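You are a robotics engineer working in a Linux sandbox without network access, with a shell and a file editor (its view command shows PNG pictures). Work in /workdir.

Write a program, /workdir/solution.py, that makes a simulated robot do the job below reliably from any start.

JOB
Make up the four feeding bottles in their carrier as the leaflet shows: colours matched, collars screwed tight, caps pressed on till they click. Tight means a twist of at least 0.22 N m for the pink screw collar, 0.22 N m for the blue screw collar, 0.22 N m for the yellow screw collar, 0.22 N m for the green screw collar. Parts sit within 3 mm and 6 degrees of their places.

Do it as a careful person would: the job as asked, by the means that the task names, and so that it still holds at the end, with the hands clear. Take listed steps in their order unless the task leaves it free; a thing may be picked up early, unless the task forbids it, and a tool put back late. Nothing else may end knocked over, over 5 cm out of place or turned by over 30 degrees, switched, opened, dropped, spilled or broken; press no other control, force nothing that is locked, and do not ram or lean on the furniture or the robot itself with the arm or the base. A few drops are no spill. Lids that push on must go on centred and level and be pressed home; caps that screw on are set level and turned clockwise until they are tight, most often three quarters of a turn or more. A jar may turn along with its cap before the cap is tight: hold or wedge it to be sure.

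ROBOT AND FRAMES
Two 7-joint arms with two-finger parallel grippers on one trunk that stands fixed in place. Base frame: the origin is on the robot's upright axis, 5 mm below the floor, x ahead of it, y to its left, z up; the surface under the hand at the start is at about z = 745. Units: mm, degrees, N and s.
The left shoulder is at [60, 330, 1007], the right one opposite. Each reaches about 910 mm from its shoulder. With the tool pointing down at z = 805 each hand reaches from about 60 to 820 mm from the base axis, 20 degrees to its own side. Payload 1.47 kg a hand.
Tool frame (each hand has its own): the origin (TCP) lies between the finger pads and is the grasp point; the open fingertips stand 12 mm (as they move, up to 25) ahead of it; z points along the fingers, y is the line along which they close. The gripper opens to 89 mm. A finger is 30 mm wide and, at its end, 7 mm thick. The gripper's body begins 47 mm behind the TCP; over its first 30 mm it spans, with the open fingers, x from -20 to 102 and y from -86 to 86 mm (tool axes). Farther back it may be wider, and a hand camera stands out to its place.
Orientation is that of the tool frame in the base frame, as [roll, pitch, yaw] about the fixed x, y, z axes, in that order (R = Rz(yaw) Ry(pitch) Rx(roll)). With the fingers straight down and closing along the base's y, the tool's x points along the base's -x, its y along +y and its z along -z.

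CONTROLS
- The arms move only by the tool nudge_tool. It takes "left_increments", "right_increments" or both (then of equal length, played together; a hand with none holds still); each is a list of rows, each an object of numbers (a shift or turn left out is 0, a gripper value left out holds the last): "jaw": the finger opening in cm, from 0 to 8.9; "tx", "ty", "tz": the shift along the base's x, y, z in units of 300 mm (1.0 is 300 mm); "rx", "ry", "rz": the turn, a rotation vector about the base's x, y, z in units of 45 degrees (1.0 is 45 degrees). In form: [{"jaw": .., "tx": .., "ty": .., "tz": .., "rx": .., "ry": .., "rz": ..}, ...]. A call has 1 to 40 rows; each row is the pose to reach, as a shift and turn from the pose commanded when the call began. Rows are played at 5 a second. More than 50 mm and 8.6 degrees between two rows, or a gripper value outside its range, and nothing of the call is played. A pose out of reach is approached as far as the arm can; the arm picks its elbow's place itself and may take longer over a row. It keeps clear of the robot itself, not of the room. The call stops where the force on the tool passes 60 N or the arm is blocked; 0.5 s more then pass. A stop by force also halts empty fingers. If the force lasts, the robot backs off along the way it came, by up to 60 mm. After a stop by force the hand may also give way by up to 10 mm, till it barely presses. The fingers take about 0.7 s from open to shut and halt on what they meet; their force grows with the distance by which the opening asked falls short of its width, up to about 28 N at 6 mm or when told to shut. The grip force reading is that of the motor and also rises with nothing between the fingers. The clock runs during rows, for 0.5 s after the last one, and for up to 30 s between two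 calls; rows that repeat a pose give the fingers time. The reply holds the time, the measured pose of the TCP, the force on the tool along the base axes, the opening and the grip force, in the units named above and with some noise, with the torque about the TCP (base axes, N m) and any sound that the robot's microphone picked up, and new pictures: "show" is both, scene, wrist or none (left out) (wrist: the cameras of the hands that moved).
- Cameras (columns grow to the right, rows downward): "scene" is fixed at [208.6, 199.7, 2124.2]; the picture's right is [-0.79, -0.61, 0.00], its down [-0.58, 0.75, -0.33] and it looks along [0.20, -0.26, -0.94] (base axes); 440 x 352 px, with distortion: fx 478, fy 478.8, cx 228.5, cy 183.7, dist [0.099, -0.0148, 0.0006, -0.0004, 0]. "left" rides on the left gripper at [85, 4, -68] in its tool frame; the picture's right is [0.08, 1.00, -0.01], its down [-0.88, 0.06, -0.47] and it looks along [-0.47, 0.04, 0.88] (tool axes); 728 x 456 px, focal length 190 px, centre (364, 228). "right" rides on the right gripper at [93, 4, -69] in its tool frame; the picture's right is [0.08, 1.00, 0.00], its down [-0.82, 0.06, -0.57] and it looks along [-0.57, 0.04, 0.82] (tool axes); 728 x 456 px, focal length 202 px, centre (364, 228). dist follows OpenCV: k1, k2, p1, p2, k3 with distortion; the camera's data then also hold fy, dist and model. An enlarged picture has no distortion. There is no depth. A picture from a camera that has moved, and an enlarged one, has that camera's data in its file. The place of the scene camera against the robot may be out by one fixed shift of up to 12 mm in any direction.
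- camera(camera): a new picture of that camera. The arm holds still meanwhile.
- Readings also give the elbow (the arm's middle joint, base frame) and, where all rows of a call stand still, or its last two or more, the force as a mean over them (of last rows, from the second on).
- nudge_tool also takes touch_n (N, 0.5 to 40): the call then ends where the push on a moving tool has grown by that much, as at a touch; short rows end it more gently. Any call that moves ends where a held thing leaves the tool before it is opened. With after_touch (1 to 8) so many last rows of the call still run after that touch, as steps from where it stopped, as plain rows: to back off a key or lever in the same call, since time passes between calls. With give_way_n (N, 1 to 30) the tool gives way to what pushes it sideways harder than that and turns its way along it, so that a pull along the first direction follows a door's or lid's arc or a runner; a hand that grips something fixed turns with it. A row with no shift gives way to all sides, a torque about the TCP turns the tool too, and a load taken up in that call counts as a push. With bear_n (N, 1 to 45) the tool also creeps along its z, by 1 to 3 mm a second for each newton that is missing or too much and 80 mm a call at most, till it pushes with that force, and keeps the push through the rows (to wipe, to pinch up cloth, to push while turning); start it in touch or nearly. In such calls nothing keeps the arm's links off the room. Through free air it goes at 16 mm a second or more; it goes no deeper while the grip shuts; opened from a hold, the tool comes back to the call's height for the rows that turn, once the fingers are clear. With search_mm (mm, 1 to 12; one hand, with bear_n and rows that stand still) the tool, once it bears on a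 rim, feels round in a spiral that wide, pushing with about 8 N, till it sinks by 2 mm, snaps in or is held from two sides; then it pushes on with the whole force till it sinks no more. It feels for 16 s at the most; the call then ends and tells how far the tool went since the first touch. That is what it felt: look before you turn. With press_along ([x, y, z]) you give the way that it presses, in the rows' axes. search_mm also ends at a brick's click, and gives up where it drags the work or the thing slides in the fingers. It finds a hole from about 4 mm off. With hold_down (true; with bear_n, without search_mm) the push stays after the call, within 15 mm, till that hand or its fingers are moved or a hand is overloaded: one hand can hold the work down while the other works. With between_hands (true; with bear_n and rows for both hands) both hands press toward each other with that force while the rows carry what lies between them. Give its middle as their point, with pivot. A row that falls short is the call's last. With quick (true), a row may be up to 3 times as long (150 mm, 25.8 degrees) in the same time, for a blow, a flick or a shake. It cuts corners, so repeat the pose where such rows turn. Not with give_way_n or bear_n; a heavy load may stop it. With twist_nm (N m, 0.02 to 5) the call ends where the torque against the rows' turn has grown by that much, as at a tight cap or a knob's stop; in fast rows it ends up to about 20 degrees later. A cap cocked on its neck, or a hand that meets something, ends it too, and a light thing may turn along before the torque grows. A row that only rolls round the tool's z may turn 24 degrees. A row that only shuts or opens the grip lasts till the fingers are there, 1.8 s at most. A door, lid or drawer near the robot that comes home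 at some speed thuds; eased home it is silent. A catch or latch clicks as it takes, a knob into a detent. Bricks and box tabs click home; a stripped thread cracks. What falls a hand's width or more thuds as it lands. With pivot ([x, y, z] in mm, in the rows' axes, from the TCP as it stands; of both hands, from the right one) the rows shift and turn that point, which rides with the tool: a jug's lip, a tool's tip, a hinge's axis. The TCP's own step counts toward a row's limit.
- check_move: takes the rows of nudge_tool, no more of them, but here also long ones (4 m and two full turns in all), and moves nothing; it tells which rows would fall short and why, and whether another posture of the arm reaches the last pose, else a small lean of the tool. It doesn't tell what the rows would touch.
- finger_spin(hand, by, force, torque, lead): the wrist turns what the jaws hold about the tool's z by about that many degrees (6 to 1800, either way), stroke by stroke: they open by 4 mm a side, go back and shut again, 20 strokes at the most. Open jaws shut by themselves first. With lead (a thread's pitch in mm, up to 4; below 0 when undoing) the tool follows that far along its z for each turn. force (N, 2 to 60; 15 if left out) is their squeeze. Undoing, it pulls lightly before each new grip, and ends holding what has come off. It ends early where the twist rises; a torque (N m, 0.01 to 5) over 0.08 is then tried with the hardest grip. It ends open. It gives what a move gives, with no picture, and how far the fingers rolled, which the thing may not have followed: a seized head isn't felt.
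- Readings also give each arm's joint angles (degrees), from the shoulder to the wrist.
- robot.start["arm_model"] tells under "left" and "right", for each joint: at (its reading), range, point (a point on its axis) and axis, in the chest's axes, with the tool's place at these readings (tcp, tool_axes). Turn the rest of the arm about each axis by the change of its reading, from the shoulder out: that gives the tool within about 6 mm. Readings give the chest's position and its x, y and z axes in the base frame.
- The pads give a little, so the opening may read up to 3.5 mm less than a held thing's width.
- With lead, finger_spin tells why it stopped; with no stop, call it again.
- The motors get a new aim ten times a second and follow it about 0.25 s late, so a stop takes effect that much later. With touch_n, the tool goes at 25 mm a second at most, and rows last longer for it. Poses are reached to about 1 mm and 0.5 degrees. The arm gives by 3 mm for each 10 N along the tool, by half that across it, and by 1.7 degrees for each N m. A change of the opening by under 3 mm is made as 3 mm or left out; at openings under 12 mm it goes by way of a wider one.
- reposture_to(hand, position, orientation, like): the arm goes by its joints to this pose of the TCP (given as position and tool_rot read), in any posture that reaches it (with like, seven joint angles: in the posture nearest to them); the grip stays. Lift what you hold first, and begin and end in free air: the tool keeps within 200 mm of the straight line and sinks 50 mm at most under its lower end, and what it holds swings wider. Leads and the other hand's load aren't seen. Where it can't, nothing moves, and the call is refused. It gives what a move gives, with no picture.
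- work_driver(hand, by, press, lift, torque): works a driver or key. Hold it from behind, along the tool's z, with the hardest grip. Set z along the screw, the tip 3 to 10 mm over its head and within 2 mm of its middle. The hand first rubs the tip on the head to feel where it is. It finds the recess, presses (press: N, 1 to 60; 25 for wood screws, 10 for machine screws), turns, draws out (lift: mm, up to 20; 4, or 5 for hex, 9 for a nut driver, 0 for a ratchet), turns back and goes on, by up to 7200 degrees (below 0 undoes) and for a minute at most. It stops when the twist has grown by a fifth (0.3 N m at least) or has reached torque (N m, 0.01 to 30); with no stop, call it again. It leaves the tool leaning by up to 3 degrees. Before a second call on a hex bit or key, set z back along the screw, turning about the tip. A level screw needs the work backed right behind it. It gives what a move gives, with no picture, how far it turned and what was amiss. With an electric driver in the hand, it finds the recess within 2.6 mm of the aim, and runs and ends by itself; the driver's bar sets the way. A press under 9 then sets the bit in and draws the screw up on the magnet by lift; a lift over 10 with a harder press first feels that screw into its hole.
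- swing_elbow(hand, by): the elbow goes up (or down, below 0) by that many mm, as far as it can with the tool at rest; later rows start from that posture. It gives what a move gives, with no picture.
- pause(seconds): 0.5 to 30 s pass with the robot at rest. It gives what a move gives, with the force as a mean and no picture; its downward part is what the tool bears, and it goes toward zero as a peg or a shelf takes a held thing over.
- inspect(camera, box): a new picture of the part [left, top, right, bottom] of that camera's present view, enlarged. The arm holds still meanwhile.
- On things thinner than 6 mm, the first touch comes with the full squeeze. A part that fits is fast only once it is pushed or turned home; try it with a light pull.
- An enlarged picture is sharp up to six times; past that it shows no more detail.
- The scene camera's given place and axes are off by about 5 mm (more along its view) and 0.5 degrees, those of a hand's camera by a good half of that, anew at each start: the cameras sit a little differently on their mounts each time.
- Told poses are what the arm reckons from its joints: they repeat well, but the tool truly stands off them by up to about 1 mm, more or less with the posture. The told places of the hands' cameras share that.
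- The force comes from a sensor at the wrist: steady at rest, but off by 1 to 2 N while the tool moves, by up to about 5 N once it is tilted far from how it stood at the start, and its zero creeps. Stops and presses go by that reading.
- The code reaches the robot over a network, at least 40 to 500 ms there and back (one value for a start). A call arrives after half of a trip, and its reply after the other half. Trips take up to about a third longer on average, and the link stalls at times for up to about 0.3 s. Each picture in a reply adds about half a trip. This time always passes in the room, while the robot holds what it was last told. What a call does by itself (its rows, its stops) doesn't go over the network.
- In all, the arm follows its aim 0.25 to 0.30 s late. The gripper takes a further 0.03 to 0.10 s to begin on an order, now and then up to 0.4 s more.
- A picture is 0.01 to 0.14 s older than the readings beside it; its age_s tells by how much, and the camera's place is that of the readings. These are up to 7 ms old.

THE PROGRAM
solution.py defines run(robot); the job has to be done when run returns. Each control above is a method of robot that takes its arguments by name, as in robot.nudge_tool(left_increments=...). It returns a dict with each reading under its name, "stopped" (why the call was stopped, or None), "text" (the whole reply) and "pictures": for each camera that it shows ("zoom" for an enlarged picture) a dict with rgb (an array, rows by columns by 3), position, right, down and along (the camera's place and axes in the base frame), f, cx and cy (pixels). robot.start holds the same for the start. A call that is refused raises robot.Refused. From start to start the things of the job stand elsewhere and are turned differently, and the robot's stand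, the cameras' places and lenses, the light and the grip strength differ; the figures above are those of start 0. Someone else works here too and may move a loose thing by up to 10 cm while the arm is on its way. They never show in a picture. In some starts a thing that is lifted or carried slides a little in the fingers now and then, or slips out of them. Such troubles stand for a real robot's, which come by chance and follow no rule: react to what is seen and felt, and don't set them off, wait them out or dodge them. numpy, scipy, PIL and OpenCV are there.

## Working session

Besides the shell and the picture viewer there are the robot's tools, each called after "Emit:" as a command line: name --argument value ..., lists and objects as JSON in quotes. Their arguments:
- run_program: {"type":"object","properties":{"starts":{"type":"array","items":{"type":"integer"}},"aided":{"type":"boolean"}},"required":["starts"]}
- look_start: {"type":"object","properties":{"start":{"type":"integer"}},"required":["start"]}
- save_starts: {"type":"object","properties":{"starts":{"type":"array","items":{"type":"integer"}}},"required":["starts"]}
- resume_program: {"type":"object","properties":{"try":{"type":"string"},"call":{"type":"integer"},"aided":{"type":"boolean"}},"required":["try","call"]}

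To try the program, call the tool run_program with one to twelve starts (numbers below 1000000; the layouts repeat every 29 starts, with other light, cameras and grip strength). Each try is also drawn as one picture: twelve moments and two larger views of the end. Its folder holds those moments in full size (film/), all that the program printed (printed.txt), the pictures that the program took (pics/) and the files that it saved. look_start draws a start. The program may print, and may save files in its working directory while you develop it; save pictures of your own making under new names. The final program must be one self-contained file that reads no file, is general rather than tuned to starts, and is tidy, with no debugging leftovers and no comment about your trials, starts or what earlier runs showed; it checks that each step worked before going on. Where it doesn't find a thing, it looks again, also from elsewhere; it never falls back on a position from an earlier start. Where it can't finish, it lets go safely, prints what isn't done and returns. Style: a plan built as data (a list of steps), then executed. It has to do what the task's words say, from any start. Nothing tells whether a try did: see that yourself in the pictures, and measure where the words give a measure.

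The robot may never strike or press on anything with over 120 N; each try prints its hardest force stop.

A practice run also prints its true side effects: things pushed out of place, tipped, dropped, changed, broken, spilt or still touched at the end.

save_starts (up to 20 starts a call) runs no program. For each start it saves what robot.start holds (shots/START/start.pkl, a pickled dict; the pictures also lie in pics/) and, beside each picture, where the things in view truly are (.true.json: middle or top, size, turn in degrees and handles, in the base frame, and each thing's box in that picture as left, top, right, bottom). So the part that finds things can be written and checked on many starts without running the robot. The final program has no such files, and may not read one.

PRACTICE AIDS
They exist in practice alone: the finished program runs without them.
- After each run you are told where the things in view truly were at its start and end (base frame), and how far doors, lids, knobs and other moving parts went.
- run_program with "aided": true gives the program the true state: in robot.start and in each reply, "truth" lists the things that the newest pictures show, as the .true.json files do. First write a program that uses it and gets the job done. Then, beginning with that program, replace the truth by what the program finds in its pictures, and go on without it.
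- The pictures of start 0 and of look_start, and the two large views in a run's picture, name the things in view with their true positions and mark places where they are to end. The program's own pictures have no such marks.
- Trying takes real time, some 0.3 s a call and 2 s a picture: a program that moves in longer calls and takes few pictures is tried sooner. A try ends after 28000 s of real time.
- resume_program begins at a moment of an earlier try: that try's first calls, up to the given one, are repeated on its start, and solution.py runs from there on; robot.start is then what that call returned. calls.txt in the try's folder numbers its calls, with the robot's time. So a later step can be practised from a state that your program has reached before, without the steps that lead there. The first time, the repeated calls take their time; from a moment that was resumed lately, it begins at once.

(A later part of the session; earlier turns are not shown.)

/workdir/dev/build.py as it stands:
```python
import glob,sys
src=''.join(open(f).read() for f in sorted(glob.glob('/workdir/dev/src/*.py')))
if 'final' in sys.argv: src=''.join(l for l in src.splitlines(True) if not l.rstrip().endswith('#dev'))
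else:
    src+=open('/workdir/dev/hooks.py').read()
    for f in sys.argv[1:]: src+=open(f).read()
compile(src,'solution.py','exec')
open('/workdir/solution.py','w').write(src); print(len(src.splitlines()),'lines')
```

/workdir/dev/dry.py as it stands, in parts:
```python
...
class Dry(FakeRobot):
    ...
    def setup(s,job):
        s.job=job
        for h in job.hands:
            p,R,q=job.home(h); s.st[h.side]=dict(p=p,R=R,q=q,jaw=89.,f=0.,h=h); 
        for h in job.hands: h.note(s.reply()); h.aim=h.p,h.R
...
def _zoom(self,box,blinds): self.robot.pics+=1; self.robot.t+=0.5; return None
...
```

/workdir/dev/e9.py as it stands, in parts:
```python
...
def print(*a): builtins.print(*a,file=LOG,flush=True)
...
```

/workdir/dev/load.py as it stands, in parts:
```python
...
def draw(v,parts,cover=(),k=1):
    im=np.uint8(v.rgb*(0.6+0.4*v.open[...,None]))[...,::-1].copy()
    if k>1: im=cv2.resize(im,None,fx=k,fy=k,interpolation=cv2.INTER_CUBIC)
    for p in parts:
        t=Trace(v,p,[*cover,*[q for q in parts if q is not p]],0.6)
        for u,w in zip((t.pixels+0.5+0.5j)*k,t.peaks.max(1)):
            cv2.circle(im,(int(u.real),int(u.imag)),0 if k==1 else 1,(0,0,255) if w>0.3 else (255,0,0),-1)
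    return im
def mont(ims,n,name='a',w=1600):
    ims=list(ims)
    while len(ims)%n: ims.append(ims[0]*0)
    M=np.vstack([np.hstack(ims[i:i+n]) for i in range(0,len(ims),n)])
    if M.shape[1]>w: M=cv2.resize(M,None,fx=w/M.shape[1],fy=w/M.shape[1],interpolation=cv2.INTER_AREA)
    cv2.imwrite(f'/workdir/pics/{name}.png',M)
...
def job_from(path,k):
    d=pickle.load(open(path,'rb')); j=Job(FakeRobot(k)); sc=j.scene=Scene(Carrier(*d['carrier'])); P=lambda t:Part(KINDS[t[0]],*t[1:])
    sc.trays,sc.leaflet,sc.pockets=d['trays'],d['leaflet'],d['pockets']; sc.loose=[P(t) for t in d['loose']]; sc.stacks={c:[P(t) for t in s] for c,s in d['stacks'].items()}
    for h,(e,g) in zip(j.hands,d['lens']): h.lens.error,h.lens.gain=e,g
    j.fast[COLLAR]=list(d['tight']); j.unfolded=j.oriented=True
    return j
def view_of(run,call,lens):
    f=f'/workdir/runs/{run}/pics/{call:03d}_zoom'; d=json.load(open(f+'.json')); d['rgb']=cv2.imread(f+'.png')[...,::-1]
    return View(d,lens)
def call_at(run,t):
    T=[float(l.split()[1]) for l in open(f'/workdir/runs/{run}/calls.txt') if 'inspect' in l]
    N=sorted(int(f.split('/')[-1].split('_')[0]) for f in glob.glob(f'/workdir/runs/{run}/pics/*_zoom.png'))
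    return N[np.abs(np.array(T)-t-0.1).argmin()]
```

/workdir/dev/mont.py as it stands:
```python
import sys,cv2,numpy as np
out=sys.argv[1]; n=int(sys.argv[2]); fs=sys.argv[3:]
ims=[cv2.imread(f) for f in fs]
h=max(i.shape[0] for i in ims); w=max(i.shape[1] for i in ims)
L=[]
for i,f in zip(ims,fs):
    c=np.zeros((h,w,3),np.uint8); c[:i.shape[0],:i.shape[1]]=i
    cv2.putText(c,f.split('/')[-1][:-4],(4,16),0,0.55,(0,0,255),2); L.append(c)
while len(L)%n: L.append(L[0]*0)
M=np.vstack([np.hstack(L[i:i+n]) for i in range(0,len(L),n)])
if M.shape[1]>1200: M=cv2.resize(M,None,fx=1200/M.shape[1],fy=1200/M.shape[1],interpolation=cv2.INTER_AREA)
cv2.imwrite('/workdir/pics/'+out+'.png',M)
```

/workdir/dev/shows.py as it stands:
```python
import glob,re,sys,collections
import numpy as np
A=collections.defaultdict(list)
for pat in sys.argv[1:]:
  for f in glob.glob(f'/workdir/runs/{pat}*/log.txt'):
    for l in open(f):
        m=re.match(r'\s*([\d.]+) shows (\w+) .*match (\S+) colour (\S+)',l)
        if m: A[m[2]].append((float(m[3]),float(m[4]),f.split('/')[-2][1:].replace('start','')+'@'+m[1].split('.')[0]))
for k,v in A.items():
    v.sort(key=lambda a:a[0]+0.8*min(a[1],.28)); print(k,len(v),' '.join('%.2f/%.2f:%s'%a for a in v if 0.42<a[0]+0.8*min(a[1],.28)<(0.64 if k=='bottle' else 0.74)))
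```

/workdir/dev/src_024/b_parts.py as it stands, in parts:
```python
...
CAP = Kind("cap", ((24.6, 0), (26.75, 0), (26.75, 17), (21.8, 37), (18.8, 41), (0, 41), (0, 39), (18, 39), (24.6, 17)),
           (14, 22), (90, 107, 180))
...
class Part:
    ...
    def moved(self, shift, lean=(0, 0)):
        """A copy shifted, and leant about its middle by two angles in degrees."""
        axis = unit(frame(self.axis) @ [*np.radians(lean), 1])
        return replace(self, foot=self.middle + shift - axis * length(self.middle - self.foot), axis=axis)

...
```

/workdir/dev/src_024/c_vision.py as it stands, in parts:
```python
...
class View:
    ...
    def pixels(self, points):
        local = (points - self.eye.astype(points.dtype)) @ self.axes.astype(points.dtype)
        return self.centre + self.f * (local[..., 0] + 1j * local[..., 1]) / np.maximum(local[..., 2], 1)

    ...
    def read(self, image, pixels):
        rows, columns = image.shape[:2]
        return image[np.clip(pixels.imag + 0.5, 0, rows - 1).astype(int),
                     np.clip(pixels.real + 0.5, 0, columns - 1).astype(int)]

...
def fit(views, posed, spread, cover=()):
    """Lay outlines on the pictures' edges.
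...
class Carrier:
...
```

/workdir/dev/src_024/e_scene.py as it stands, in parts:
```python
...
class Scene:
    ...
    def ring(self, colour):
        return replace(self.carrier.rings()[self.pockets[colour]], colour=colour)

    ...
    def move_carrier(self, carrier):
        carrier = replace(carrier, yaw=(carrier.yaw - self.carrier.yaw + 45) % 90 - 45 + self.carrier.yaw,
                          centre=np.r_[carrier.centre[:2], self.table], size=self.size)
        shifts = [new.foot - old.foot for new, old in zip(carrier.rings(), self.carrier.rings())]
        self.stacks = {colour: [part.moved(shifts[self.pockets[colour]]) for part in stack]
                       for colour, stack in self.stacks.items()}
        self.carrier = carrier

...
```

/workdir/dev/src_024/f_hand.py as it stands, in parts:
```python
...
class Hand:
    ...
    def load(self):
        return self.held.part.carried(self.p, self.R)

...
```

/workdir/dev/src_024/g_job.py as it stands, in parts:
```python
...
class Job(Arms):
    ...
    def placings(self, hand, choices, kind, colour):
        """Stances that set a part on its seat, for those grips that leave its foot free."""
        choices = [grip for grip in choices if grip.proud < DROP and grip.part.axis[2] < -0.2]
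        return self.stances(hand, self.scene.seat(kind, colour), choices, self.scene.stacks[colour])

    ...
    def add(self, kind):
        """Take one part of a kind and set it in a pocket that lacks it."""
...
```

```bash
cd /workdir; cat > dev/g1.py <<'E'
exec(open('/workdir/dev/load.py').read())
run='024_start30'; j=job_from(f'runs/{run}/s07.pkl',30); sc=j.scene
n=call_at(run,397.5); print(n)
v=view_of(run,n,j.hands[0].lens); print(v.rgb.shape,v.f)
r=sc.ring('green'); print(r.foot)
sc2=copy(sc); sc2.move_carrier(Carrier(np.array([663,-42.4,740.3]),-16.14,sc.size)); r2=sc2.ring('green'); print(r2.foot)
u=v.pixels(r.middle); x,y=int(u.real),int(u.imag); k=5
ims=[]
for p in ([],[r],[r2]):
    im=draw(v,p,k=k); ims.append(im[max(0,y-50)*k:(y+60)*k,(x-55)*k:(x+55)*k])
mont(ims,3)
for dx in range(-4,5):
    print(dx,[ '%.2f'%fit([v],lambda w:[r.moved(np.array([dx,dy,0])+w)],(.01,.01,.01))[0].match for dy in range(-4,5)])
E
python3 dev/g1.py
```

```text
169
(456, 728, 3) 360.7
[602.36 -75.08 751.12]
[602.6  -75.69 751.12]
-4 ['0.16', '0.18', '0.24', '0.23', '0.17', '0.17', '0.23', '0.29', '0.21']
-3 ['0.19', '0.21', '0.27', '0.26', '0.22', '0.22', '0.26', '0.27', '0.20']
-2 ['0.22', '0.26', '0.29', '0.31', '0.24', '0.21', '0.20', '0.22', '0.21']
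-1 ['0.24', '0.28', '0.32', '0.34', '0.25', '0.20', '0.21', '0.21', '0.23']
0 ['0.26', '0.29', '0.31', '0.33', '0.26', '0.30', '0.26', '0.24', '0.26']
1 ['0.27', '0.30', '0.29', '0.31', '0.27', '0.25', '0.22', '0.31', '0.30']
2 ['0.27', '0.30', '0.30', '0.30', '0.32', '0.30', '0.28', '0.27', '0.26']
3 ['0.26', '0.29', '0.33', '0.33', '0.31', '0.29', '0.30', '0.28', '0.30']
4 ['0.25', '0.27', '0.32', '0.36', '0.33', '0.29', '0.27', '0.32', '0.33']
```

View /workdir/pics/a.png

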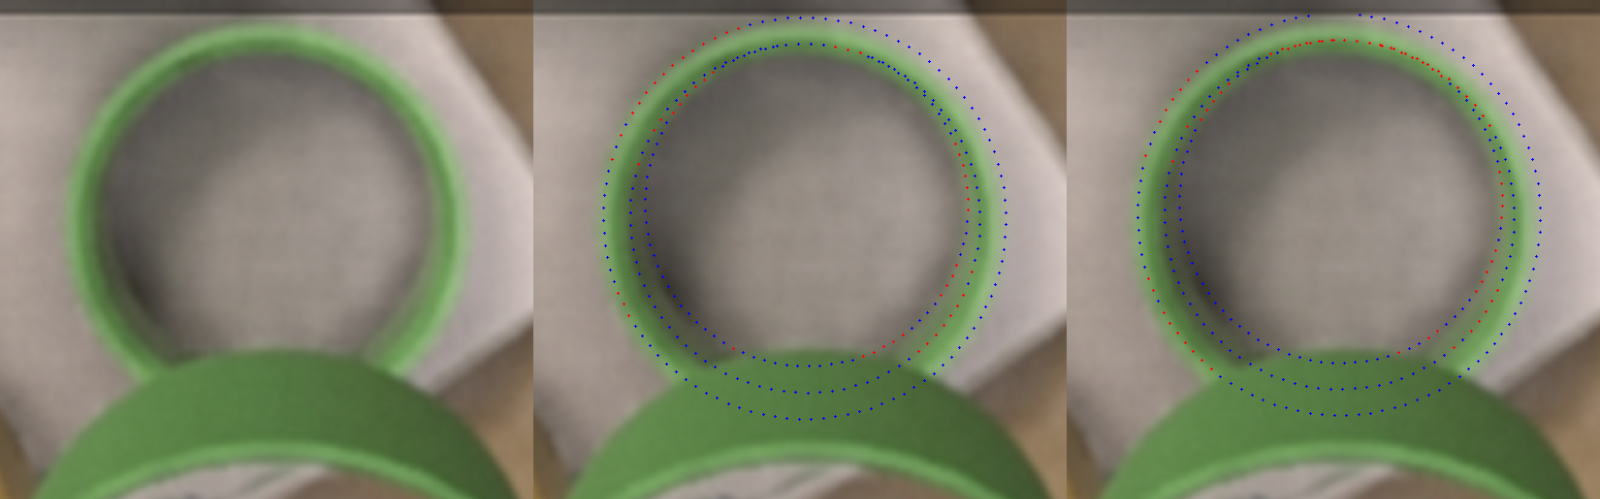

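```bash
cd /workdir; cat > dev/g1.py <<'E'
exec(open('/workdir/dev/load.py').read())
run='024_start44'
n=call_at(run,330.1); print(n)
a=cv2.imread(f'runs/{run}/pics/{n:03d}_zoom.png'); b=cv2.imread(f'runs/{run}/k0330_tube.jpg')
mont([cv2.resize(x[190:410,250:480],None,fx=3.4,fy=3.4,interpolation=cv2.INTER_CUBIC) for x in (a,b)],2)
E
python3 dev/g1.py; awk '$1>295 && $1<470' runs/024_start44/log.txt | grep "choice\|load\|grasp\|placed" | cut -c1-200; python3 dev/shows.py 024
```

```text
146
 299.4 choice 1.24 [ 775.7 -278.4  740.9] 75.12 right 45.00 23.21 200 0.31 pink
 321.0 grasp tube width 23.2 opening 23.2 force 27.8
 330.1 load [0.3 0.1 0.1] lean 0.2 0.18 0.18
 402.8 choice 6.57 [754.  356.  754.3] 86.43 left 110.00 44.93 170 0.35 green
 447.6 grasp tube width 44.9 opening 44.8 force 27.9
 465.1 load [0.1 0.7 0.6] lean 0.2 0.87 0.88
bottle 133 0.51/0.00:24_30@385 0.53/0.01:24_30@670 0.60/0.00:24_30@525 0.39/0.54:24_41@326 0.63/0.00:24_30@313 0.47/0.21:24_42@341
ring 37 0.34/0.50:24_30@418 0.36/0.46:24_30@397 0.36/0.49:24_30@408 0.38/0.46:24_30@537 0.48/0.57:24_30@540 0.49/0.62:24_46@332
tube 143 
teat 132 0.41/0.96:24_46@617 0.47/0.96:24_46@553 0.47/0.96:24_46@584
collar 193 
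cap 135 0.42/0.13:24_36@1508
```

View /workdir/pics/a.png

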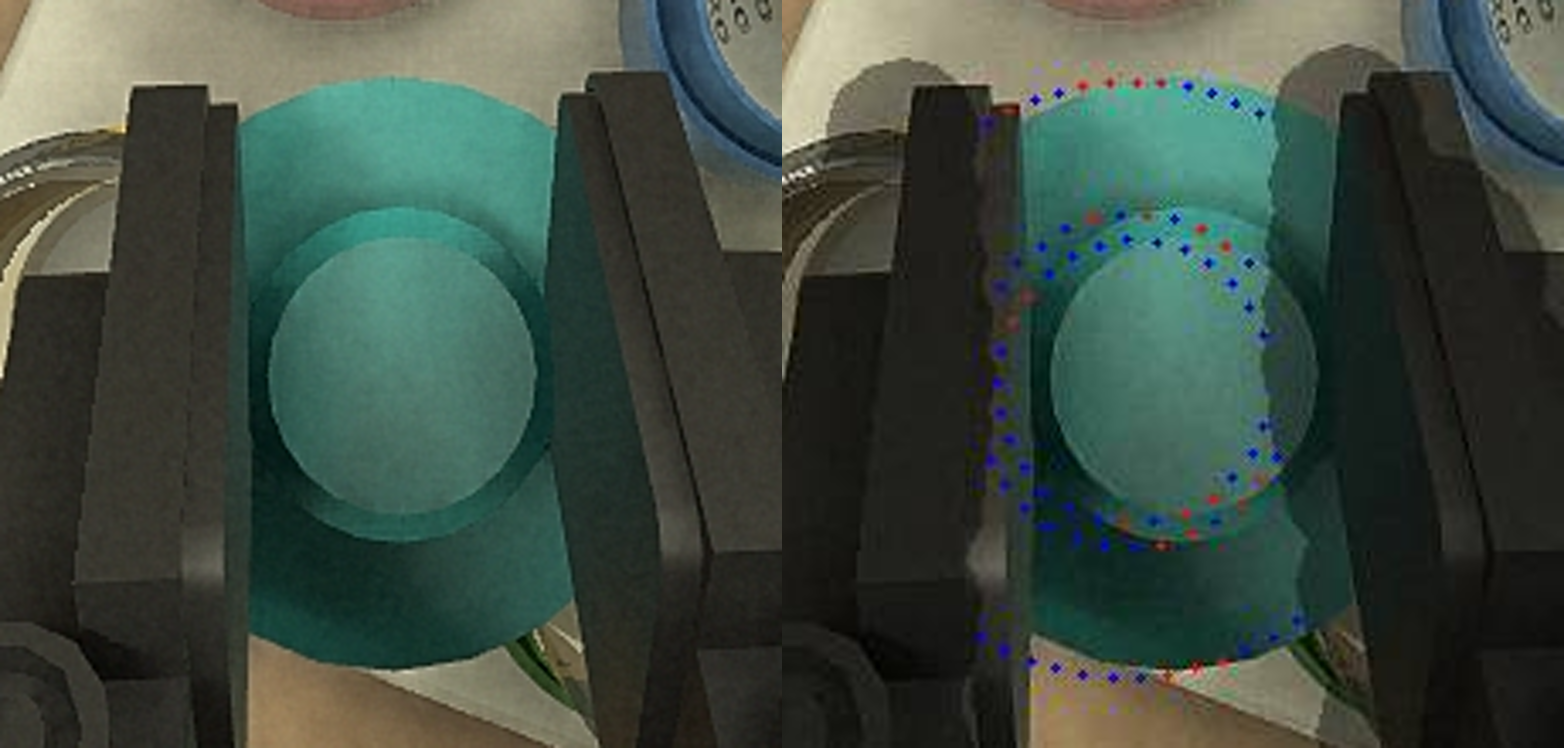

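```bash
cd /workdir; grep "calibrated" runs/024_start44/log.txt | cut -c1-200; grep "choice\|load \[" runs/024_start44/log.txt | cut -c1-120; for d in runs/02[34]_*; do grep -h "load \[" $d/log.txt | awk -v d=$d '{ if ($(NF-1)<0.5) print d,$0}'; done
```

```text
 148.7 calibrated left [-1.6  1.2 -1.3  0.  -0.1 -0. ] [582.1  39.2 736. ] 17.98 1.068 746.70
 148.7 calibrated right [-0.3 -2.7 -1.   0.1  0.   0. ] [582.3  39.7 736. ] 17.89 1.062 746.60
 148.7 calibrated left [-1.6  1.2 -0.6  0.1 -0.1 -0. ] [582.1  39.2 736. ] 17.98 1.065 746.70
 148.7 calibrated right [-0.3 -2.6 -1.6  0.1  0.   0. ] [582.3  39.7 736. ] 17.89 1.065 746.60
 148.7 choice 0.17 [719.5 246.3 740.3] 0.00 left 0.00 56.22 170 0.08 blue
 194.3 load [0.1 0.5 0. ] lean 0.1 0.62 0.62
 204.8 choice 0.09 [717.7 408.4 740.3] 0.00 left 0.00 56.22 190 0.07 pink
 221.8 load [0.3 0.2 0.2] lean 0.1 0.68 0.68
 234.9 choice 0.03 [ 657.5 -356.5  740.3] 0.00 right 0.00 56.22 180 0.01 green
 256.6 load [-0.   0.7  0.7] lean 0.1 0.62 0.62
 269.8 choice 0.09 [ 702.3 -197.9  740.3] 0.00 right 0.00 56.22 190 0.06 yellow
 286.3 load [0.1 0.6 0.4] lean 0.0 0.60 0.60
 299.4 choice 1.24 [ 775.7 -278.4  740.9] 75.12 right 45.00 23.21 200 0.31 pink
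 330.1 load [0.3 0.1 0.1] lean 0.2 0.18 0.18
 402.8 choice 6.57 [754.  356.  754.3] 86.43 left 110.00 44.93 170 0.35 green
 465.1 load [0.1 0.7 0.6] lean 0.2 0.87 0.88
 482.5 load [-0.2  0.3 -0.1] lean 0.6 0.79 0.79
 493.5 choice 2.03 [ 657.4 -398.5  744.6] 74.67 right 45.00 23.21 190 1.10 pink
 516.2 load [ 0.4 -0.   0.8] lean 0.5 0.77 0.78
 530.3 choice 0.17 [666.3 298.7 740.4] 1.53 left 0.00 23.21 180 0.01 blue
 553.2 load [-0.2  0.7 -0. ] lean 0.5 0.78 0.78
 564.7 choice 0.07 [ 594.8 -322.7  740.3] 0.41 right 0.00 23.21 180 0.02 yellow
 585.2 load [-0.1  0.4  0.2] lean 0.1 0.77 0.78
 596.5 choice 0.22 [586.4 341.3 740.3] 0.00 left 0.00 33.65 200 0.06 blue
 619.3 load [-0.1  0.2  0.1] lean 0.4 0.60 0.60
 631.1 choice 0.46 [ 537.  -272.   740.3] 0.00 right 12.00 33.65 190 0.16 pink
 654.1 load [0.6 0.1 0.5] lean 0.3 0.65 0.64
 666.9 choice 0.25 [ 478.  -288.3  740.3] 0.00 right 0.00 33.65 130 0.23 green
 685.9 load [-0.2  0.4  0.4] lean 0.4 0.57 0.61
 696.8 choice 1.03 [495.4 275.9 740.3] 0.00 left 22.00 33.65 210 0.58 yellow
 716.9 load [-1.   0.3  1.7] lean 0.8 0.55 0.63
 729.2 choice 0.26 [499.5 339.6 740.3] 0.00 left 0.00 58.13 180 0.12 blue
 745.8 load [0.9 0.1 0.9] lean 0.6 0.65 0.64
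 928.5 choice 0.22 [550.6 422.8 740.3] 0.00 left 0.00 58.13 260 0.20 pink
 953.6 load [0.2 0.9 0.3] lean 0.5 0.70 0.69
1112.1 choice 0.31 [ 557.7 -153.2  740.3] 0.00 right 0.00 58.13 240 0.29 green
1139.8 load [-0.2  0.1  0.1] lean 0.1 0.61 0.60
1305.9 choice 0.20 [ 470.1 -218.2  740.3] 0.00 right 0.00 58.13 170 0.15 yellow
1326.6 load [0.3 0.6 0.3] lean 0.5 0.61 0.61
1483.6 choice 0.17 [637.6 378.1 740.3] 0.00 left 0.00 56.96 180 0.02 blue
1507.5 load [-0.4  0.9 -0. ] lean 0.3 0.77 0.79
1537.1 choice 0.11 [579.6 234.2 740.5] 0.00 left 0.00 56.96 140 0.08 pink
1557.7 load [0.3 0.6 1.3] lean 0.4 0.80 0.82
1585.8 choice 0.05 [ 609.8 -238.3  740.5] 0.00 right 0.00 56.96 190 0.03 green
1606.9 load [-0.1  0.5  0.6] lean 1.0 0.79 0.80
1633.6 choice 0.32 [ 525.8 -363.9  740.4] 0.00 right 0.00 56.96 250 0.27 yellow
1652.0 load [ 0.3 -0.   0.6] lean 0.1 0.80 0.81
runs/023_start34  693.0 load [0.  0.4 0.5] lean 0.3 0.48 0.50
runs/023_start34  761.3 load [0.1 0.1 0.2] lean 0.5 0.47 0.48
runs/023_start34  796.7 load [-1.6 -0.1  1.7] lean 0.7 0.30 0.38
runs/023_start34 1724.7 load [-1.1  0.6  3.3] lean 0.6 0.40 0.74
runs/023_start38  196.2 load [-0.1 -0.   0.2] lean 0.3 0.48 0.49
runs/023_start38  313.3 load [0.5 0.6 0.5] lean 0.2 0.46 0.40
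runs/023_start38  705.2 load [-1.6  0.   3.5] lean 1.6 0.48 0.67
runs/023_start38  739.9 load [-1.4 -0.   3.9] lean 0.1 0.40 0.59
runs/024_start30  537.8 load [ 3.3 -0.2  7.2] lean 8.0 0.29 0.54
runs/024_start36 1444.0 load [-1.5 -0.1 -2.2] lean 4.5 0.08 0.17
runs/024_start44  330.1 load [0.3 0.1 0.1] lean 0.2 0.18 0.18
runs/024_start46  553.5 load [-0.7 -0.5  0.1] lean 0.3 0.47 0.47
runs/024_start46  584.3 load [-0.3 -0.1  0.4] lean 0.3 0.47 0.51
runs/024_start46  617.8 load [-0.7 -0.5 -0.2] lean 0.5 0.41 0.42
```

```bash
cd /workdir; cat runs/024_start44/pics/146_zoom.json; echo; grep -n "" runs/024_start44/calls.txt | sed -n 143,150p | cut -c1-400; cat > dev/g1.py <<'E'
exec(open('/workdir/dev/load.py').read())
run='024_start44'
import os
print(os.listdir(f'runs/{run}')[:0], sorted(os.listdir(f'runs/{run}/pics'))[:8])
E
python3 dev/g1.py; ls runs/024_start44 | grep -v "^k\|^s[0-9]"; python3 dev/mont.py a 2 runs/024_start36/k1444_cap.jpg runs/024_start30/k0537_bottle.jpg runs/023_start34/k0796_teat.jpg runs/024_start46/k0617_teat.jpg
```

```text
{"position": [548.3, 49.4, 1081.0], "right": [0.6172, -0.785, 0.0521], "down": [-0.7605, -0.6123, -0.2165], "along": [0.2019, 0.094, -0.9749], "f": 495.3, "cx": 370.7, "cy": 155.6, "age_s": 0.096}
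143:143 380.7 s nudge_tool
144:144 380.8 s inspect
145:145 383.5 s nudge_tool
146:146 394.8 s nudge_tool
147:147 394.9 s inspect
148:148 399.2 s nudge_tool
149:149 401.2 s nudge_tool
150:150 402.8 s swing_elbow
[] ['000_left.json', '000_left.png', '000_right.json', '000_right.png', '000_scene.json', '000_scene.png', '008_zoom.json', '008_zoom.png']
calls.txt
film
film.png
log.txt
pics
printed.txt
solution.py
```

View /workdir/pics/a.png

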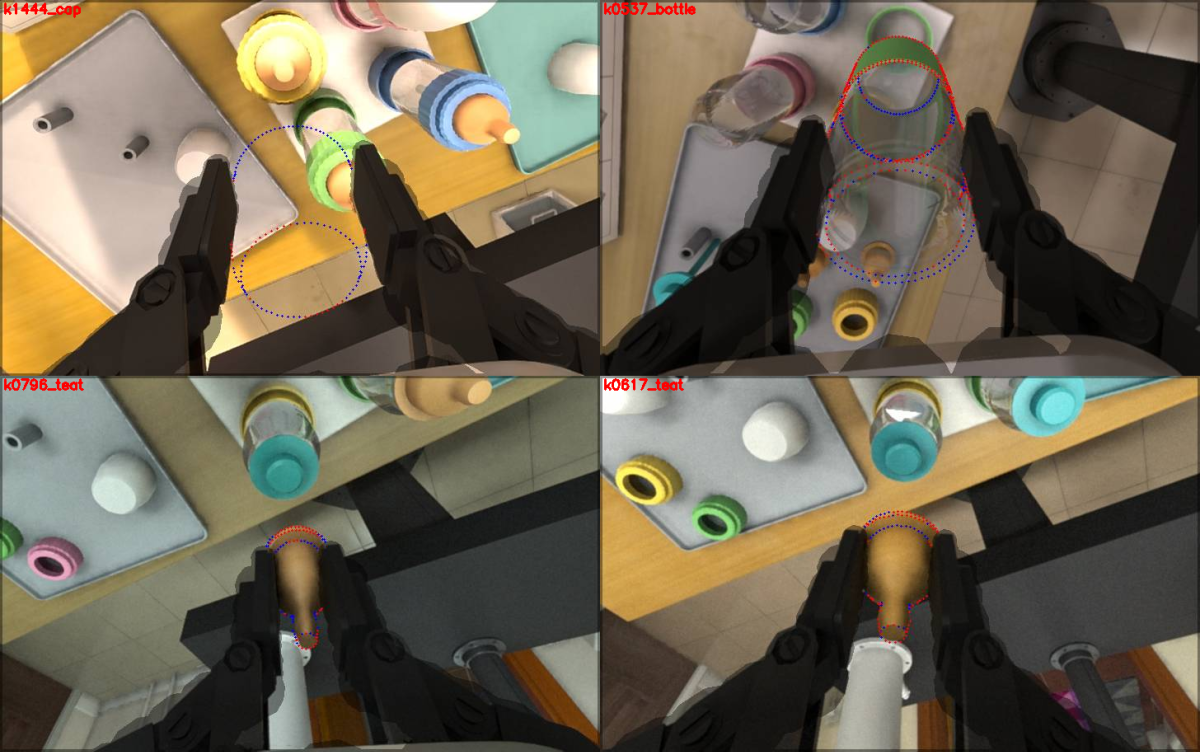

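```bash
cd /workdir; awk '$2>320 && $2<333' runs/024_start44/calls.txt; cat > solution.py <<'E'
import numpy as np
def run(robot):
    s=robot.start
    print(s['text'][:900])
    for i in range(3):
        r=robot.inspect(camera='right',box=[200,100,500,300])
        print([k for k in r if k!='pictures'], r.get('right_position'), r.get('right_tool_rot'), r['pictures']['zoom']['position'], r['text'][:200])
    r=robot.pause(seconds=1); print(r['right_position'],r['right_tool_rot'])
E
```

```text
115 321.0 s nudge_tool
116 322.9 s nudge_tool
117 328.4 s nudge_tool
118 330.1 s nudge_tool
119 330.2 s inspect
120 331.3 s nudge_tool
```

Emit:
resume_program --try "024_start44" --call 118

```text
start 44: the program ran to its end; ended at 332 s after 4 calls; force stops 0; side effects: fb vent2 is still touched; picture: runs/025_start44/film.png
truly, at the start (base frame, mm): bottle carrier middle [582.0, 40.0, 755.0], turned -72.0 degrees; pink feeding bottle middle [719.0, 408.0, 799.0], turned -86.0 degrees; vent tube middle [790.0, 374.0, 755.0], turned 124.0 degrees; latex teat middle [587.0, 341.0, 760.0], turned 46.0 degrees; blue feeding bottle middle [719.0, 246.0, 799.0], turned -124.0 degrees; vent tube middle [666.0, 297.0, 781.0], turned -129.0 degrees; latex teat middle [496.0, 277.0, 760.0], turned -179.0 degrees; yellow feeding bottle middle [702.0, -198.0, 799.0], turned 89.0 degrees; vent tube middle [774.0, -317.0, 751.0], turned -6.0 degrees; latex teat middle [537.0, -272.0, 760.0], turned -164.0 degrees; green feeding bottle middle [657.0, -357.0, 799.0], turned -172.0 degrees; vent tube middle [594.0, -323.0, 781.0], turned -149.0 degrees; latex teat middle [478.0, -288.0, 760.0], turned 149.0 degrees; pink screw collar middle [551.0, 423.0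, 752.0], turned 8.0 degrees; teat cap middle [638.0, 378.0, 762.0], turned -174.0 degrees; blue screw collar middle [500.0, 340.0, 752.0], turned 18.0 degrees
truly, at the end (base frame, mm): bottle carrier middle [582.0, 40.0, 755.0], turned -72.0 degrees; pink feeding bottle middle [614.0, 101.0, 805.0], turned -115.0 degrees; vent tube middle [790.0, 374.0, 755.0], turned 124.0 degrees; latex teat middle [587.0, 341.0, 760.0], turned 46.0 degrees; blue feeding bottle middle [643.0, 7.0, 805.0], turned -145.0 degrees; vent tube middle [666.0, 297.0, 781.0], turned -129.0 degrees; latex teat middle [496.0, 277.0, 760.0], turned -179.0 degrees; yellow feeding bottle middle [521.0, 72.0, 805.0], turned 128.0 degrees; vent tube middle [546.0, 43.0, 918.0], turned 99.0 degrees; latex teat middle [537.0, -272.0, 760.0], turned -164.0 degrees; green feeding bottle middle [550.0, -22.0, 805.0], turned -142.0 degrees; vent tube middle [594.0, -323.0, 781.0], turned -149.0 degrees; latex teat middle [478.0, -288.0, 760.0], turned 149.0 degrees; pink screw collar middle [551.0, 423.0, 752.0], turned 8.0 degrees; teat cap middle [638.0, 378.0, 762.0], turned -174.0 degrees; blue screw collar middle [500.0, 340.0, 752.0], turned 18.0 degrees
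time_s: 330.1
left_position: [360.0, 539.9, 1026.9]
left_tool_rot: [179.9, -9.7, 35.0]
left_force: [-0.9, -0.3, 0.0]
left_mean force: [-0.89, -0.3, -0.04]
left_torque: [0.05, -0.12, -0.01]
left_opening: 68.0
left_grip_force: 0.0
left_joint angles: [-27.6, -30.0, -6.2, 137.4, -3.7, 62.8, 3.2]
left_elbow: [-33.1, 288.0, 1287.1]
right_position: [539.3, 39.8, 974.8]
right_tool_rot: [-179.7, -44.8, 40.1]
right_force: [-0.4, 3.0, -0.3]
right_mean force: [-0.01, 2.44, -0.07]
right_torque: [-0.28, -0.03, -0.2]
right_opening: 23.2
right_grip_force: 28.6
right_joint angles: [15.3, 7.2, 22.7, 129.9, 2.9, -1.3, -6.5]
right_elbow: [136.0, -287.9, 1292.1]
right joints allow a turn about the tool's z of: [230.0, -230.0]
chest position: [-0.0, 0.2, 1006.9]
chest axes: [[1.0, 0.0, 0.0], [0.0, 1.0, -0.0001], [0.0, 0.0001, 1.0]]
['stopped', 'text', '2.28 times; it has an f, cx and cy of its own'] None None [ 548.2   49.7 1081.3] 2.28 times; it has an f, cx and cy of its own
['stopped', 'text', '2.28 times; it has an f, cx and cy of its own'] None None [ 547.3   51.4 1080.5] 2.28 times; it has an f, cx and cy of its own
['stopped', 'text', '2.28 times; it has an f, cx and cy of its own'] None None [ 547.    51.7 1080.3] 2.28 times; it has an f, cx and cy of its own
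[541.3, 37.5, 974.7] [-179.7, -44.8, 39.9]
```

```bash
cd /workdir; cat > solution.py <<'E'
import numpy as np
def run(robot):
    for i in range(8):
        r=robot.pause(seconds=0.5); print(r['time_s'],r['right_position'],r['right_tool_rot'],r['right_force'],r['right_joint angles'])
    print(r['text'][-300:])
E
```

```text
(no output)
```

Emit:
resume_program --try "024_start44" --call 118

```text
start 44: the program ran to its end; ended at 339 s after 8 calls; force stops 0; side effects: fb vent2 is still touched; picture: runs/026_start44/film.png
truly, at the start (base frame, mm): bottle carrier middle [582.0, 40.0, 755.0], turned -72.0 degrees; pink feeding bottle middle [719.0, 408.0, 799.0], turned -86.0 degrees; vent tube middle [790.0, 374.0, 755.0], turned 124.0 degrees; latex teat middle [587.0, 341.0, 760.0], turned 46.0 degrees; blue feeding bottle middle [719.0, 246.0, 799.0], turned -124.0 degrees; vent tube middle [666.0, 297.0, 781.0], turned -129.0 degrees; latex teat middle [496.0, 277.0, 760.0], turned -179.0 degrees; yellow feeding bottle middle [702.0, -198.0, 799.0], turned 89.0 degrees; vent tube middle [774.0, -317.0, 751.0], turned -6.0 degrees; latex teat middle [537.0, -272.0, 760.0], turned -164.0 degrees; green feeding bottle middle [657.0, -357.0, 799.0], turned -172.0 degrees; vent tube middle [594.0, -323.0, 781.0], turned -149.0 degrees; latex teat middle [478.0, -288.0, 760.0], turned 149.0 degrees; pink screw collar middle [551.0, 423.0, 752.0], turned 8.0 degrees; teat cap middle [638.0, 378.0, 762.0], turned -174.0 degrees; blue screw collar middle [500.0, 340.0, 752.0], turned 18.0 degrees
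truly, at the end (base frame, mm): bottle carrier middle [582.0, 40.0, 755.0], turned -72.0 degrees; pink feeding bottle middle [614.0, 101.0, 805.0], turned -115.0 degrees; vent tube middle [790.0, 374.0, 755.0], turned 124.0 degrees; latex teat middle [587.0, 341.0, 760.0], turned 46.0 degrees; blue feeding bottle middle [643.0, 7.0, 805.0], turned -145.0 degrees; vent tube middle [666.0, 297.0, 781.0], turned -129.0 degrees; latex teat middle [496.0, 277.0, 760.0], turned -179.0 degrees; yellow feeding bottle middle [521.0, 72.0, 805.0], turned 128.0 degrees; vent tube middle [546.0, 43.0, 918.0], turned 99.0 degrees; latex teat middle [537.0, -272.0, 760.0], turned -164.0 degrees; green feeding bottle middle [550.0, -22.0, 805.0], turned -142.0 degrees; vent tube middle [594.0, -323.0, 781.0], turned -149.0 degrees; latex teat middle [478.0, -288.0, 760.0], turned 149.0 degrees; pink screw collar middle [551.0, 423.0, 752.0], turned 8.0 degrees; teat cap middle [638.0, 378.0, 762.0], turned -174.0 degrees; blue screw collar middle [500.0, 340.0, 752.0], turned 18.0 degrees
331.2 [540.7, 38.2, 974.7] [-179.6, -44.8, 39.9] [0.9, 2.5, -0.3] [15.1, 7.2, 22.8, 129.9, 3.1, -1.3, -6.6]
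332.4 [541.2, 37.4, 974.7] [-179.7, -44.8, 39.9] [0.6, 1.7, 0.2] [15.3, 7.1, 22.5, 129.9, 2.9, -1.3, -6.5]
333.5 [540.4, 38.2, 974.6] [-179.7, -44.8, 40.0] [0.8, 2.6, 0.1] [15.4, 7.2, 22.5, 129.9, 2.8, -1.3, -6.3]
334.7 [540.4, 38.2, 974.6] [-179.7, -44.8, 40.0] [0.4, 2.3, 0.0] [15.3, 7.2, 22.6, 129.9, 2.9, -1.3, -6.4]
335.8 [540.5, 38.0, 974.6] [-179.7, -44.8, 39.9] [0.5, 2.4, 0.1] [15.3, 7.2, 22.6, 129.9, 2.9, -1.3, -6.4]
336.9 [540.5, 38.0, 974.6] [-179.7, -44.8, 39.9] [0.6, 2.0, -0.3] [15.3, 7.2, 22.6, 129.9, 2.9, -1.3, -6.4]
338.1 [540.5, 38.0, 974.6] [-179.7, -44.8, 39.9] [0.4, 2.2, -0.1] [15.3, 7.2, 22.6, 129.9, 2.9, -1.3, -6.4]
339.2 [540.5, 38.0, 974.6] [-179.7, -44.8, 39.9] [0.4, 2.3, 0.0] [15.3, 7.2, 22.6, 129.9, 2.9, -1.3, -6.4]
rce: [0.46, 2.22, 0.03]
right_torque: [-0.26, 0.06, -0.12]
right_opening: 23.2
right_grip_force: 27.9
right_joint angles: [15.3, 7.2, 22.6, 129.9, 2.9, -1.3, -6.4]
right_elbow: [136.0, -287.9, 1292.1]
chest position: [-0.0, 0.1, 1006.9]
chest axes: [[1.0, 0.0, 0.0], [0.0, 1.0, 0.0], [0.0, 0.0, 1.0]]
```

```bash
cd /workdir; python3 dev/build.py; grep -h "grasp teat" runs/02[034]_*/log.txt | awk '{print $NF}' | sort -n | head -8 | xargs; awk '$1>1420 && $1<1700' runs/024_start36/log.txt | grep -v stock | cut -c1-200 | head -50
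```

```text
1928 lines
1.7 1.7 1.7 1.7 1.8 1.9 2.0 2.1
1424.1 top cap pink [ 0.2 -0.   0.5] tilt 0.1
1424.1 shows cap None [630.3  16.5 871.1] tilt 0.1 match 0.79 colour 0.74
1424.1 STEP 26 press on the caps 0 cpu 161
1424.1 choice 0.29 [ 527.8 -166.   746. ] 0.00 left 12.00 55.12 130 0.06 yellow
1429.7 shows cap None [ 528.2 -166.6  746.6] tilt 0.1 match 0.86 colour 0.85
1438.0 grasp cap width 55.1 opening 51.7 force 0.1
1444.0 load [-1.5 -0.1 -2.2] lean 4.5 0.08 0.17
1444.0 shows cap None [579.4 127.  932.1] tilt 4.6 match 0.17 colour 0.21
1446.1 TROUBLE press on the caps the cap slipped out of the left hand
1487.7 carrier again (array([577.8,  61.4, 741.8]), np.float64(4.34296667585435), np.float64(0.6119518615021426)) (array([634.1,  73.7, 741.8]), np.float64(-36.69082679624721), np.float64(0.2052938619
1506.7    sag left 34.48 [-18.7  37.9  65.1  84.8 -34.6  79.3 -49.1] [ 26.5  22.    1.2  86.6  -0.5  71.5 -69.6]
1508.4    swung [  3.4  24.6  30.5  86.3 -12.8  72.5 -61.9] [-0.  -0.1 -0.2]
1508.4 shows cap None [534.8  10.2 865.8] tilt 6.7 match 0.29 colour 0.16
1508.4 shows cap None [523.8 105.6 870.4] tilt 0.2 match 0.16 colour 0.12
1508.4 shows cap None [621.7 113.2 860.6] tilt 3.2 match 0.42 colour 0.13
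1508.4 missing []
1508.4 STEP 27 press on the caps 1 cpu 174
1508.4 choice 0.15 [ 454.7 -183.1  746.4] 0.00 left 0.00 55.12 170 0.11 yellow
1518.8 shows cap None [ 455.2 -183.5  746.3] tilt 0.1 match 0.85 colour 0.70
1527.1 grasp cap width 55.1 opening 55.3 force 10.2
1532.9 load [ 0.3  0.1 -0.1] lean 0.2 0.82 0.81
1532.9 shows cap None [609.5 119.8 940.1] tilt 0.4 match 0.82 colour 0.59
1532.9 carrier [578.2  60.9 741.8] 4.5 0.58
1532.9 shows collar yellow [620.8 111.9 854.1] tilt 0.0 match 0.71 colour 0.61
1539.8 placed cap left 1.1 [-0.  -0.4  1.1] [0.2 0.3 3.2]
1545.0 top cap yellow [ 0.3 -0.1  1.2] tilt 0.3
1545.0 shows cap None [621.2 111.8 871.8] tilt 0.3 match 0.72 colour 0.84
1545.0 STEP 28 press on the caps 0 cpu 177
1551.3    short left [620.8 111.9 932.7] [621.5 112.4 938.7] 0.20
1551.3 press from 1.0 left 0.00
1552.4    push [0. 0. 1.] [ 1.2 -0.2  4. ]
1553.5    push [ 0.5 -0.5  0.7] [1.  1.  8.8]
1554.6    push [ 0.3 -0.6  0.3] [ 0.3  1.  12.4]
1555.7    told left ['heard: snap']
1555.7    push [ 0.2 -0.4 -0.7] [ 0.7  1.2 15.9]
1560.7 top cap yellow [ 0.7 -0.4  0.4] tilt 0.2
1560.7 shows cap None [621.5 111.5 871. ] tilt 0.2 match 0.77 colour 0.80
1560.7 STEP 29 press on the caps 0 cpu 178
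1560.7 choice 0.45 [ 486.6 -301.2  746. ] 0.00 right 12.00 55.12 190 0.06 blue
1570.3 shows cap None [ 487.5 -301.3  746.2] tilt 0.1 match 0.85 colour 0.71
1578.2 grasp cap width 55.1 opening 55.3 force 9.9
1583.8 load [-0.3  0.2  0.7] lean 0.2 0.79 0.80
1583.8 shows cap None [534.5   9.9 930. ] tilt 0.2 match 0.79 colour 0.56
1583.8 carrier [577.9  61.3 741.8] 4.4 0.62
1583.8 shows collar blue [533.9  10.4 854.1] tilt 0.0 match 0.70 colour 0.60
1590.4    short right [533.7  11.1 899.6] [534.4  10.9 901.3] 0.25
1590.4 placed cap left 1.0 [ 0.7 -0.2  1. ] [-1.1 -0.7  0. ]
1595.9 top cap blue [ 1.1 -0.2  3.5] tilt 0.6
1595.9 shows cap None [534.9  10.4 874.1] tilt 0.6 match 0.86 colour 0.79
1595.9 STEP 30 press on the caps 0 cpu 180
```

```bash
cd /workdir; awk '$1>1600' runs/024_start36/log.txt | grep -v "stock\|push" | cut -c1-200 | head -40; cat > dev/g1.py <<'E'
exec(open('/workdir/dev/dry.py').read())
j=job_from('runs/024_start36/s31.pkl',36); r=j.hands[0].robot; r.setup(j)
import pdb
try: j.add(CAP)
except Trouble as e:
    tb=sys.exc_info()[2]
    while tb.tb_next: tb=tb.tb_next
    L=tb.tb_frame.f_locals; print(e); st=L['stance']; print(st.p,st.R[:,2],st.R[:,0],np.degrees(st.q),st.cost,L['good'].sum(),L['top'], L.get('strain'))
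    h=st.hand
    for s in j.placings(h,[h.held],CAP,'green'): print(s.spin,s.cost,s.R[:,2],np.degrees(s.q))
E
python3 dev/g1.py
```

```text
1605.1    short right [533.9  10.4 932.7] [534.   10.5 938.9] 0.10
1605.1 press from 1.2 right 0.00
1609.5    told right ['heard: snap']
1614.5 top cap blue [0.5 1.1 0.8] tilt 0.1
1614.5 shows cap None [534.5  11.5 871.5] tilt 0.1 match 0.77 colour 0.81
1614.5 STEP 31 press on the caps 0 cpu 181
1614.5 choice 3.52 [545.1 240.2 746.2] 0.00 left 45.00 55.12 30 1.48 green
1630.1 shows cap None [545.7 241.4 746.4] tilt 0.2 match 0.79 colour 0.77
1643.9 grasp cap width 55.1 opening 54.7 force 8.2
1646.0 TROUBLE press on the caps there is no clear spot to look from
1646.0 TROUBLE press on the caps there is no room to set the cap down
1661.0    short left [512.9 393.5 774. ] [513.4 393.4 777.1] 0.28
1678.6    sag left 64.42 [ -5.5 -54.2  45.6 150.   28.4  53.1  19.4] [ 43.1 -37.    4.4 150.6 -19.9  50.2  57.6]
1680.4    swung [ 27.7 -39.   18.  151.1  -7.5  48.   47.8] [ 0.  -0.1  0.5]
1699.1    sag right 95.31 [-13.2 -61.2  50.5 148.9  37.5  58.   12.3] [ 43.3 -36.9   4.5 150.5 -20.5  50.6  58.2]
1701.0    swung [ 33.1 -38.   13.4 150.9 -12.7  48.7  52. ] [-0.2 -0.3  0. ]
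1714.5 carrier again (array([577.1,  61.3, 741.9]), np.float64(4.364406158548379), np.float64(0.5441485097743136)) (array([577.1,  61.3, 741.9]), np.float64(4.311302188453621), np.float64(0.5343684554
1733.0 shows cap None [526.9 104.5 869.5] tilt 0.0 match 0.17 colour 0.07
1733.0 missing []
1733.0 STEP 32 press on the caps 2 cpu 197
1733.0 choice 0.21 [509.1 389.2 746.1] 0.00 left 0.00 55.12 190 0.10 green
1742.5 shows cap None [510.  389.3 746.3] tilt 0.1 match 0.84 colour 0.54
1750.5 grasp cap width 55.1 opening 55.3 force 9.5
1757.5 load [-0.3 -0.3  0.5] lean 0.2 0.84 0.85
1757.5 shows cap None [523.4 120.3 940.6] tilt 0.2 match 0.84 colour 0.36
1757.5 carrier [577.9  61.3 741.8] 4.3 0.29
1757.5 shows collar green [526.6 104.6 854.1] tilt 0.0 match 0.73 colour 0.66
1764.4 placed cap left 0.7 [0.3 0.1 0.7] [0.7 0.  2.6]
1769.6 top cap green [ 0.4 -0.3  2.8] tilt 0.2
1769.6 shows cap None [527.  104.4 873.4] tilt 0.2 match 0.76 colour 0.95
1769.6 STEP 33 press on the caps 0 cpu 199
1777.1    short left [526.6 104.6 932.7] [526.9 104.8 938.6] 0.10
1777.1 press from 0.9 left 0.00
1780.4    told left ['heard: snap']
1785.2 top cap green [ 0.6 -0.1  0.3] tilt 0.1
1785.2 shows cap None [527.2 104.6 870.9] tilt 0.1 match 0.82 colour 0.73
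   0.0 choice 3.52 [545.15 240.2  746.2 ] 0.00 left 45.00 55.12 30 1.48 green
there is no clear spot to look from
[530.91 107.27 901.11] [-0.66 -0.24 -0.71] [-0.66 -0.24  0.71] [  10.52   46.2     5.23   65.21   21.34  106.24 -145.59] 1.287645393017376 1136 912.873923331542 [ inf  inf  inf  inf  inf  inf  inf  inf  inf  inf  inf  inf  inf  inf  inf  inf  inf  inf  inf  inf  inf  inf  inf  inf  inf  inf  inf  inf  inf  inf  inf  inf  inf  inf  inf  inf  inf  inf  inf
  inf  inf  inf  inf  inf  inf  inf  inf  inf  inf  inf  inf  inf  inf  inf  inf  inf  inf  inf  inf  inf  inf  inf  inf  inf  inf  inf  inf  inf  inf  inf  inf  inf  inf  inf  inf  inf  inf  inf
  inf  inf  inf  inf  inf  inf  inf  inf  inf  inf  inf  inf  inf  inf  inf  inf  inf  inf  inf  inf  inf  inf  inf  inf  inf  inf  inf  inf  inf  inf  inf  inf  inf  inf  inf  inf  inf  inf  inf
  inf  inf  inf  inf  inf  inf  inf  inf  inf  inf  inf  inf  inf  inf  inf  inf  inf  inf  inf  inf  inf  inf  inf  inf  inf  inf  inf  inf  inf  inf  inf  inf  inf 1.27  inf  inf  inf  inf  inf
  inf  inf  inf  inf  inf  inf  inf  inf  inf  inf  inf  inf  inf  inf  inf  inf  inf  inf  inf  inf  inf  inf  inf  inf  inf  inf  inf  inf  inf 1.28  inf  inf  inf  inf 1.33  inf  inf  inf  inf
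  inf  inf  inf  inf  inf]
20 1.287645393017376 [-0.66 -0.24 -0.71] [  10.52   46.2     5.23   65.21   21.34  106.24 -145.59]
30 2.089726665737538 [-0.61 -0.35 -0.71] [   8.28   40.73    5.08   74.91   25.98   99.04 -140.84]
```

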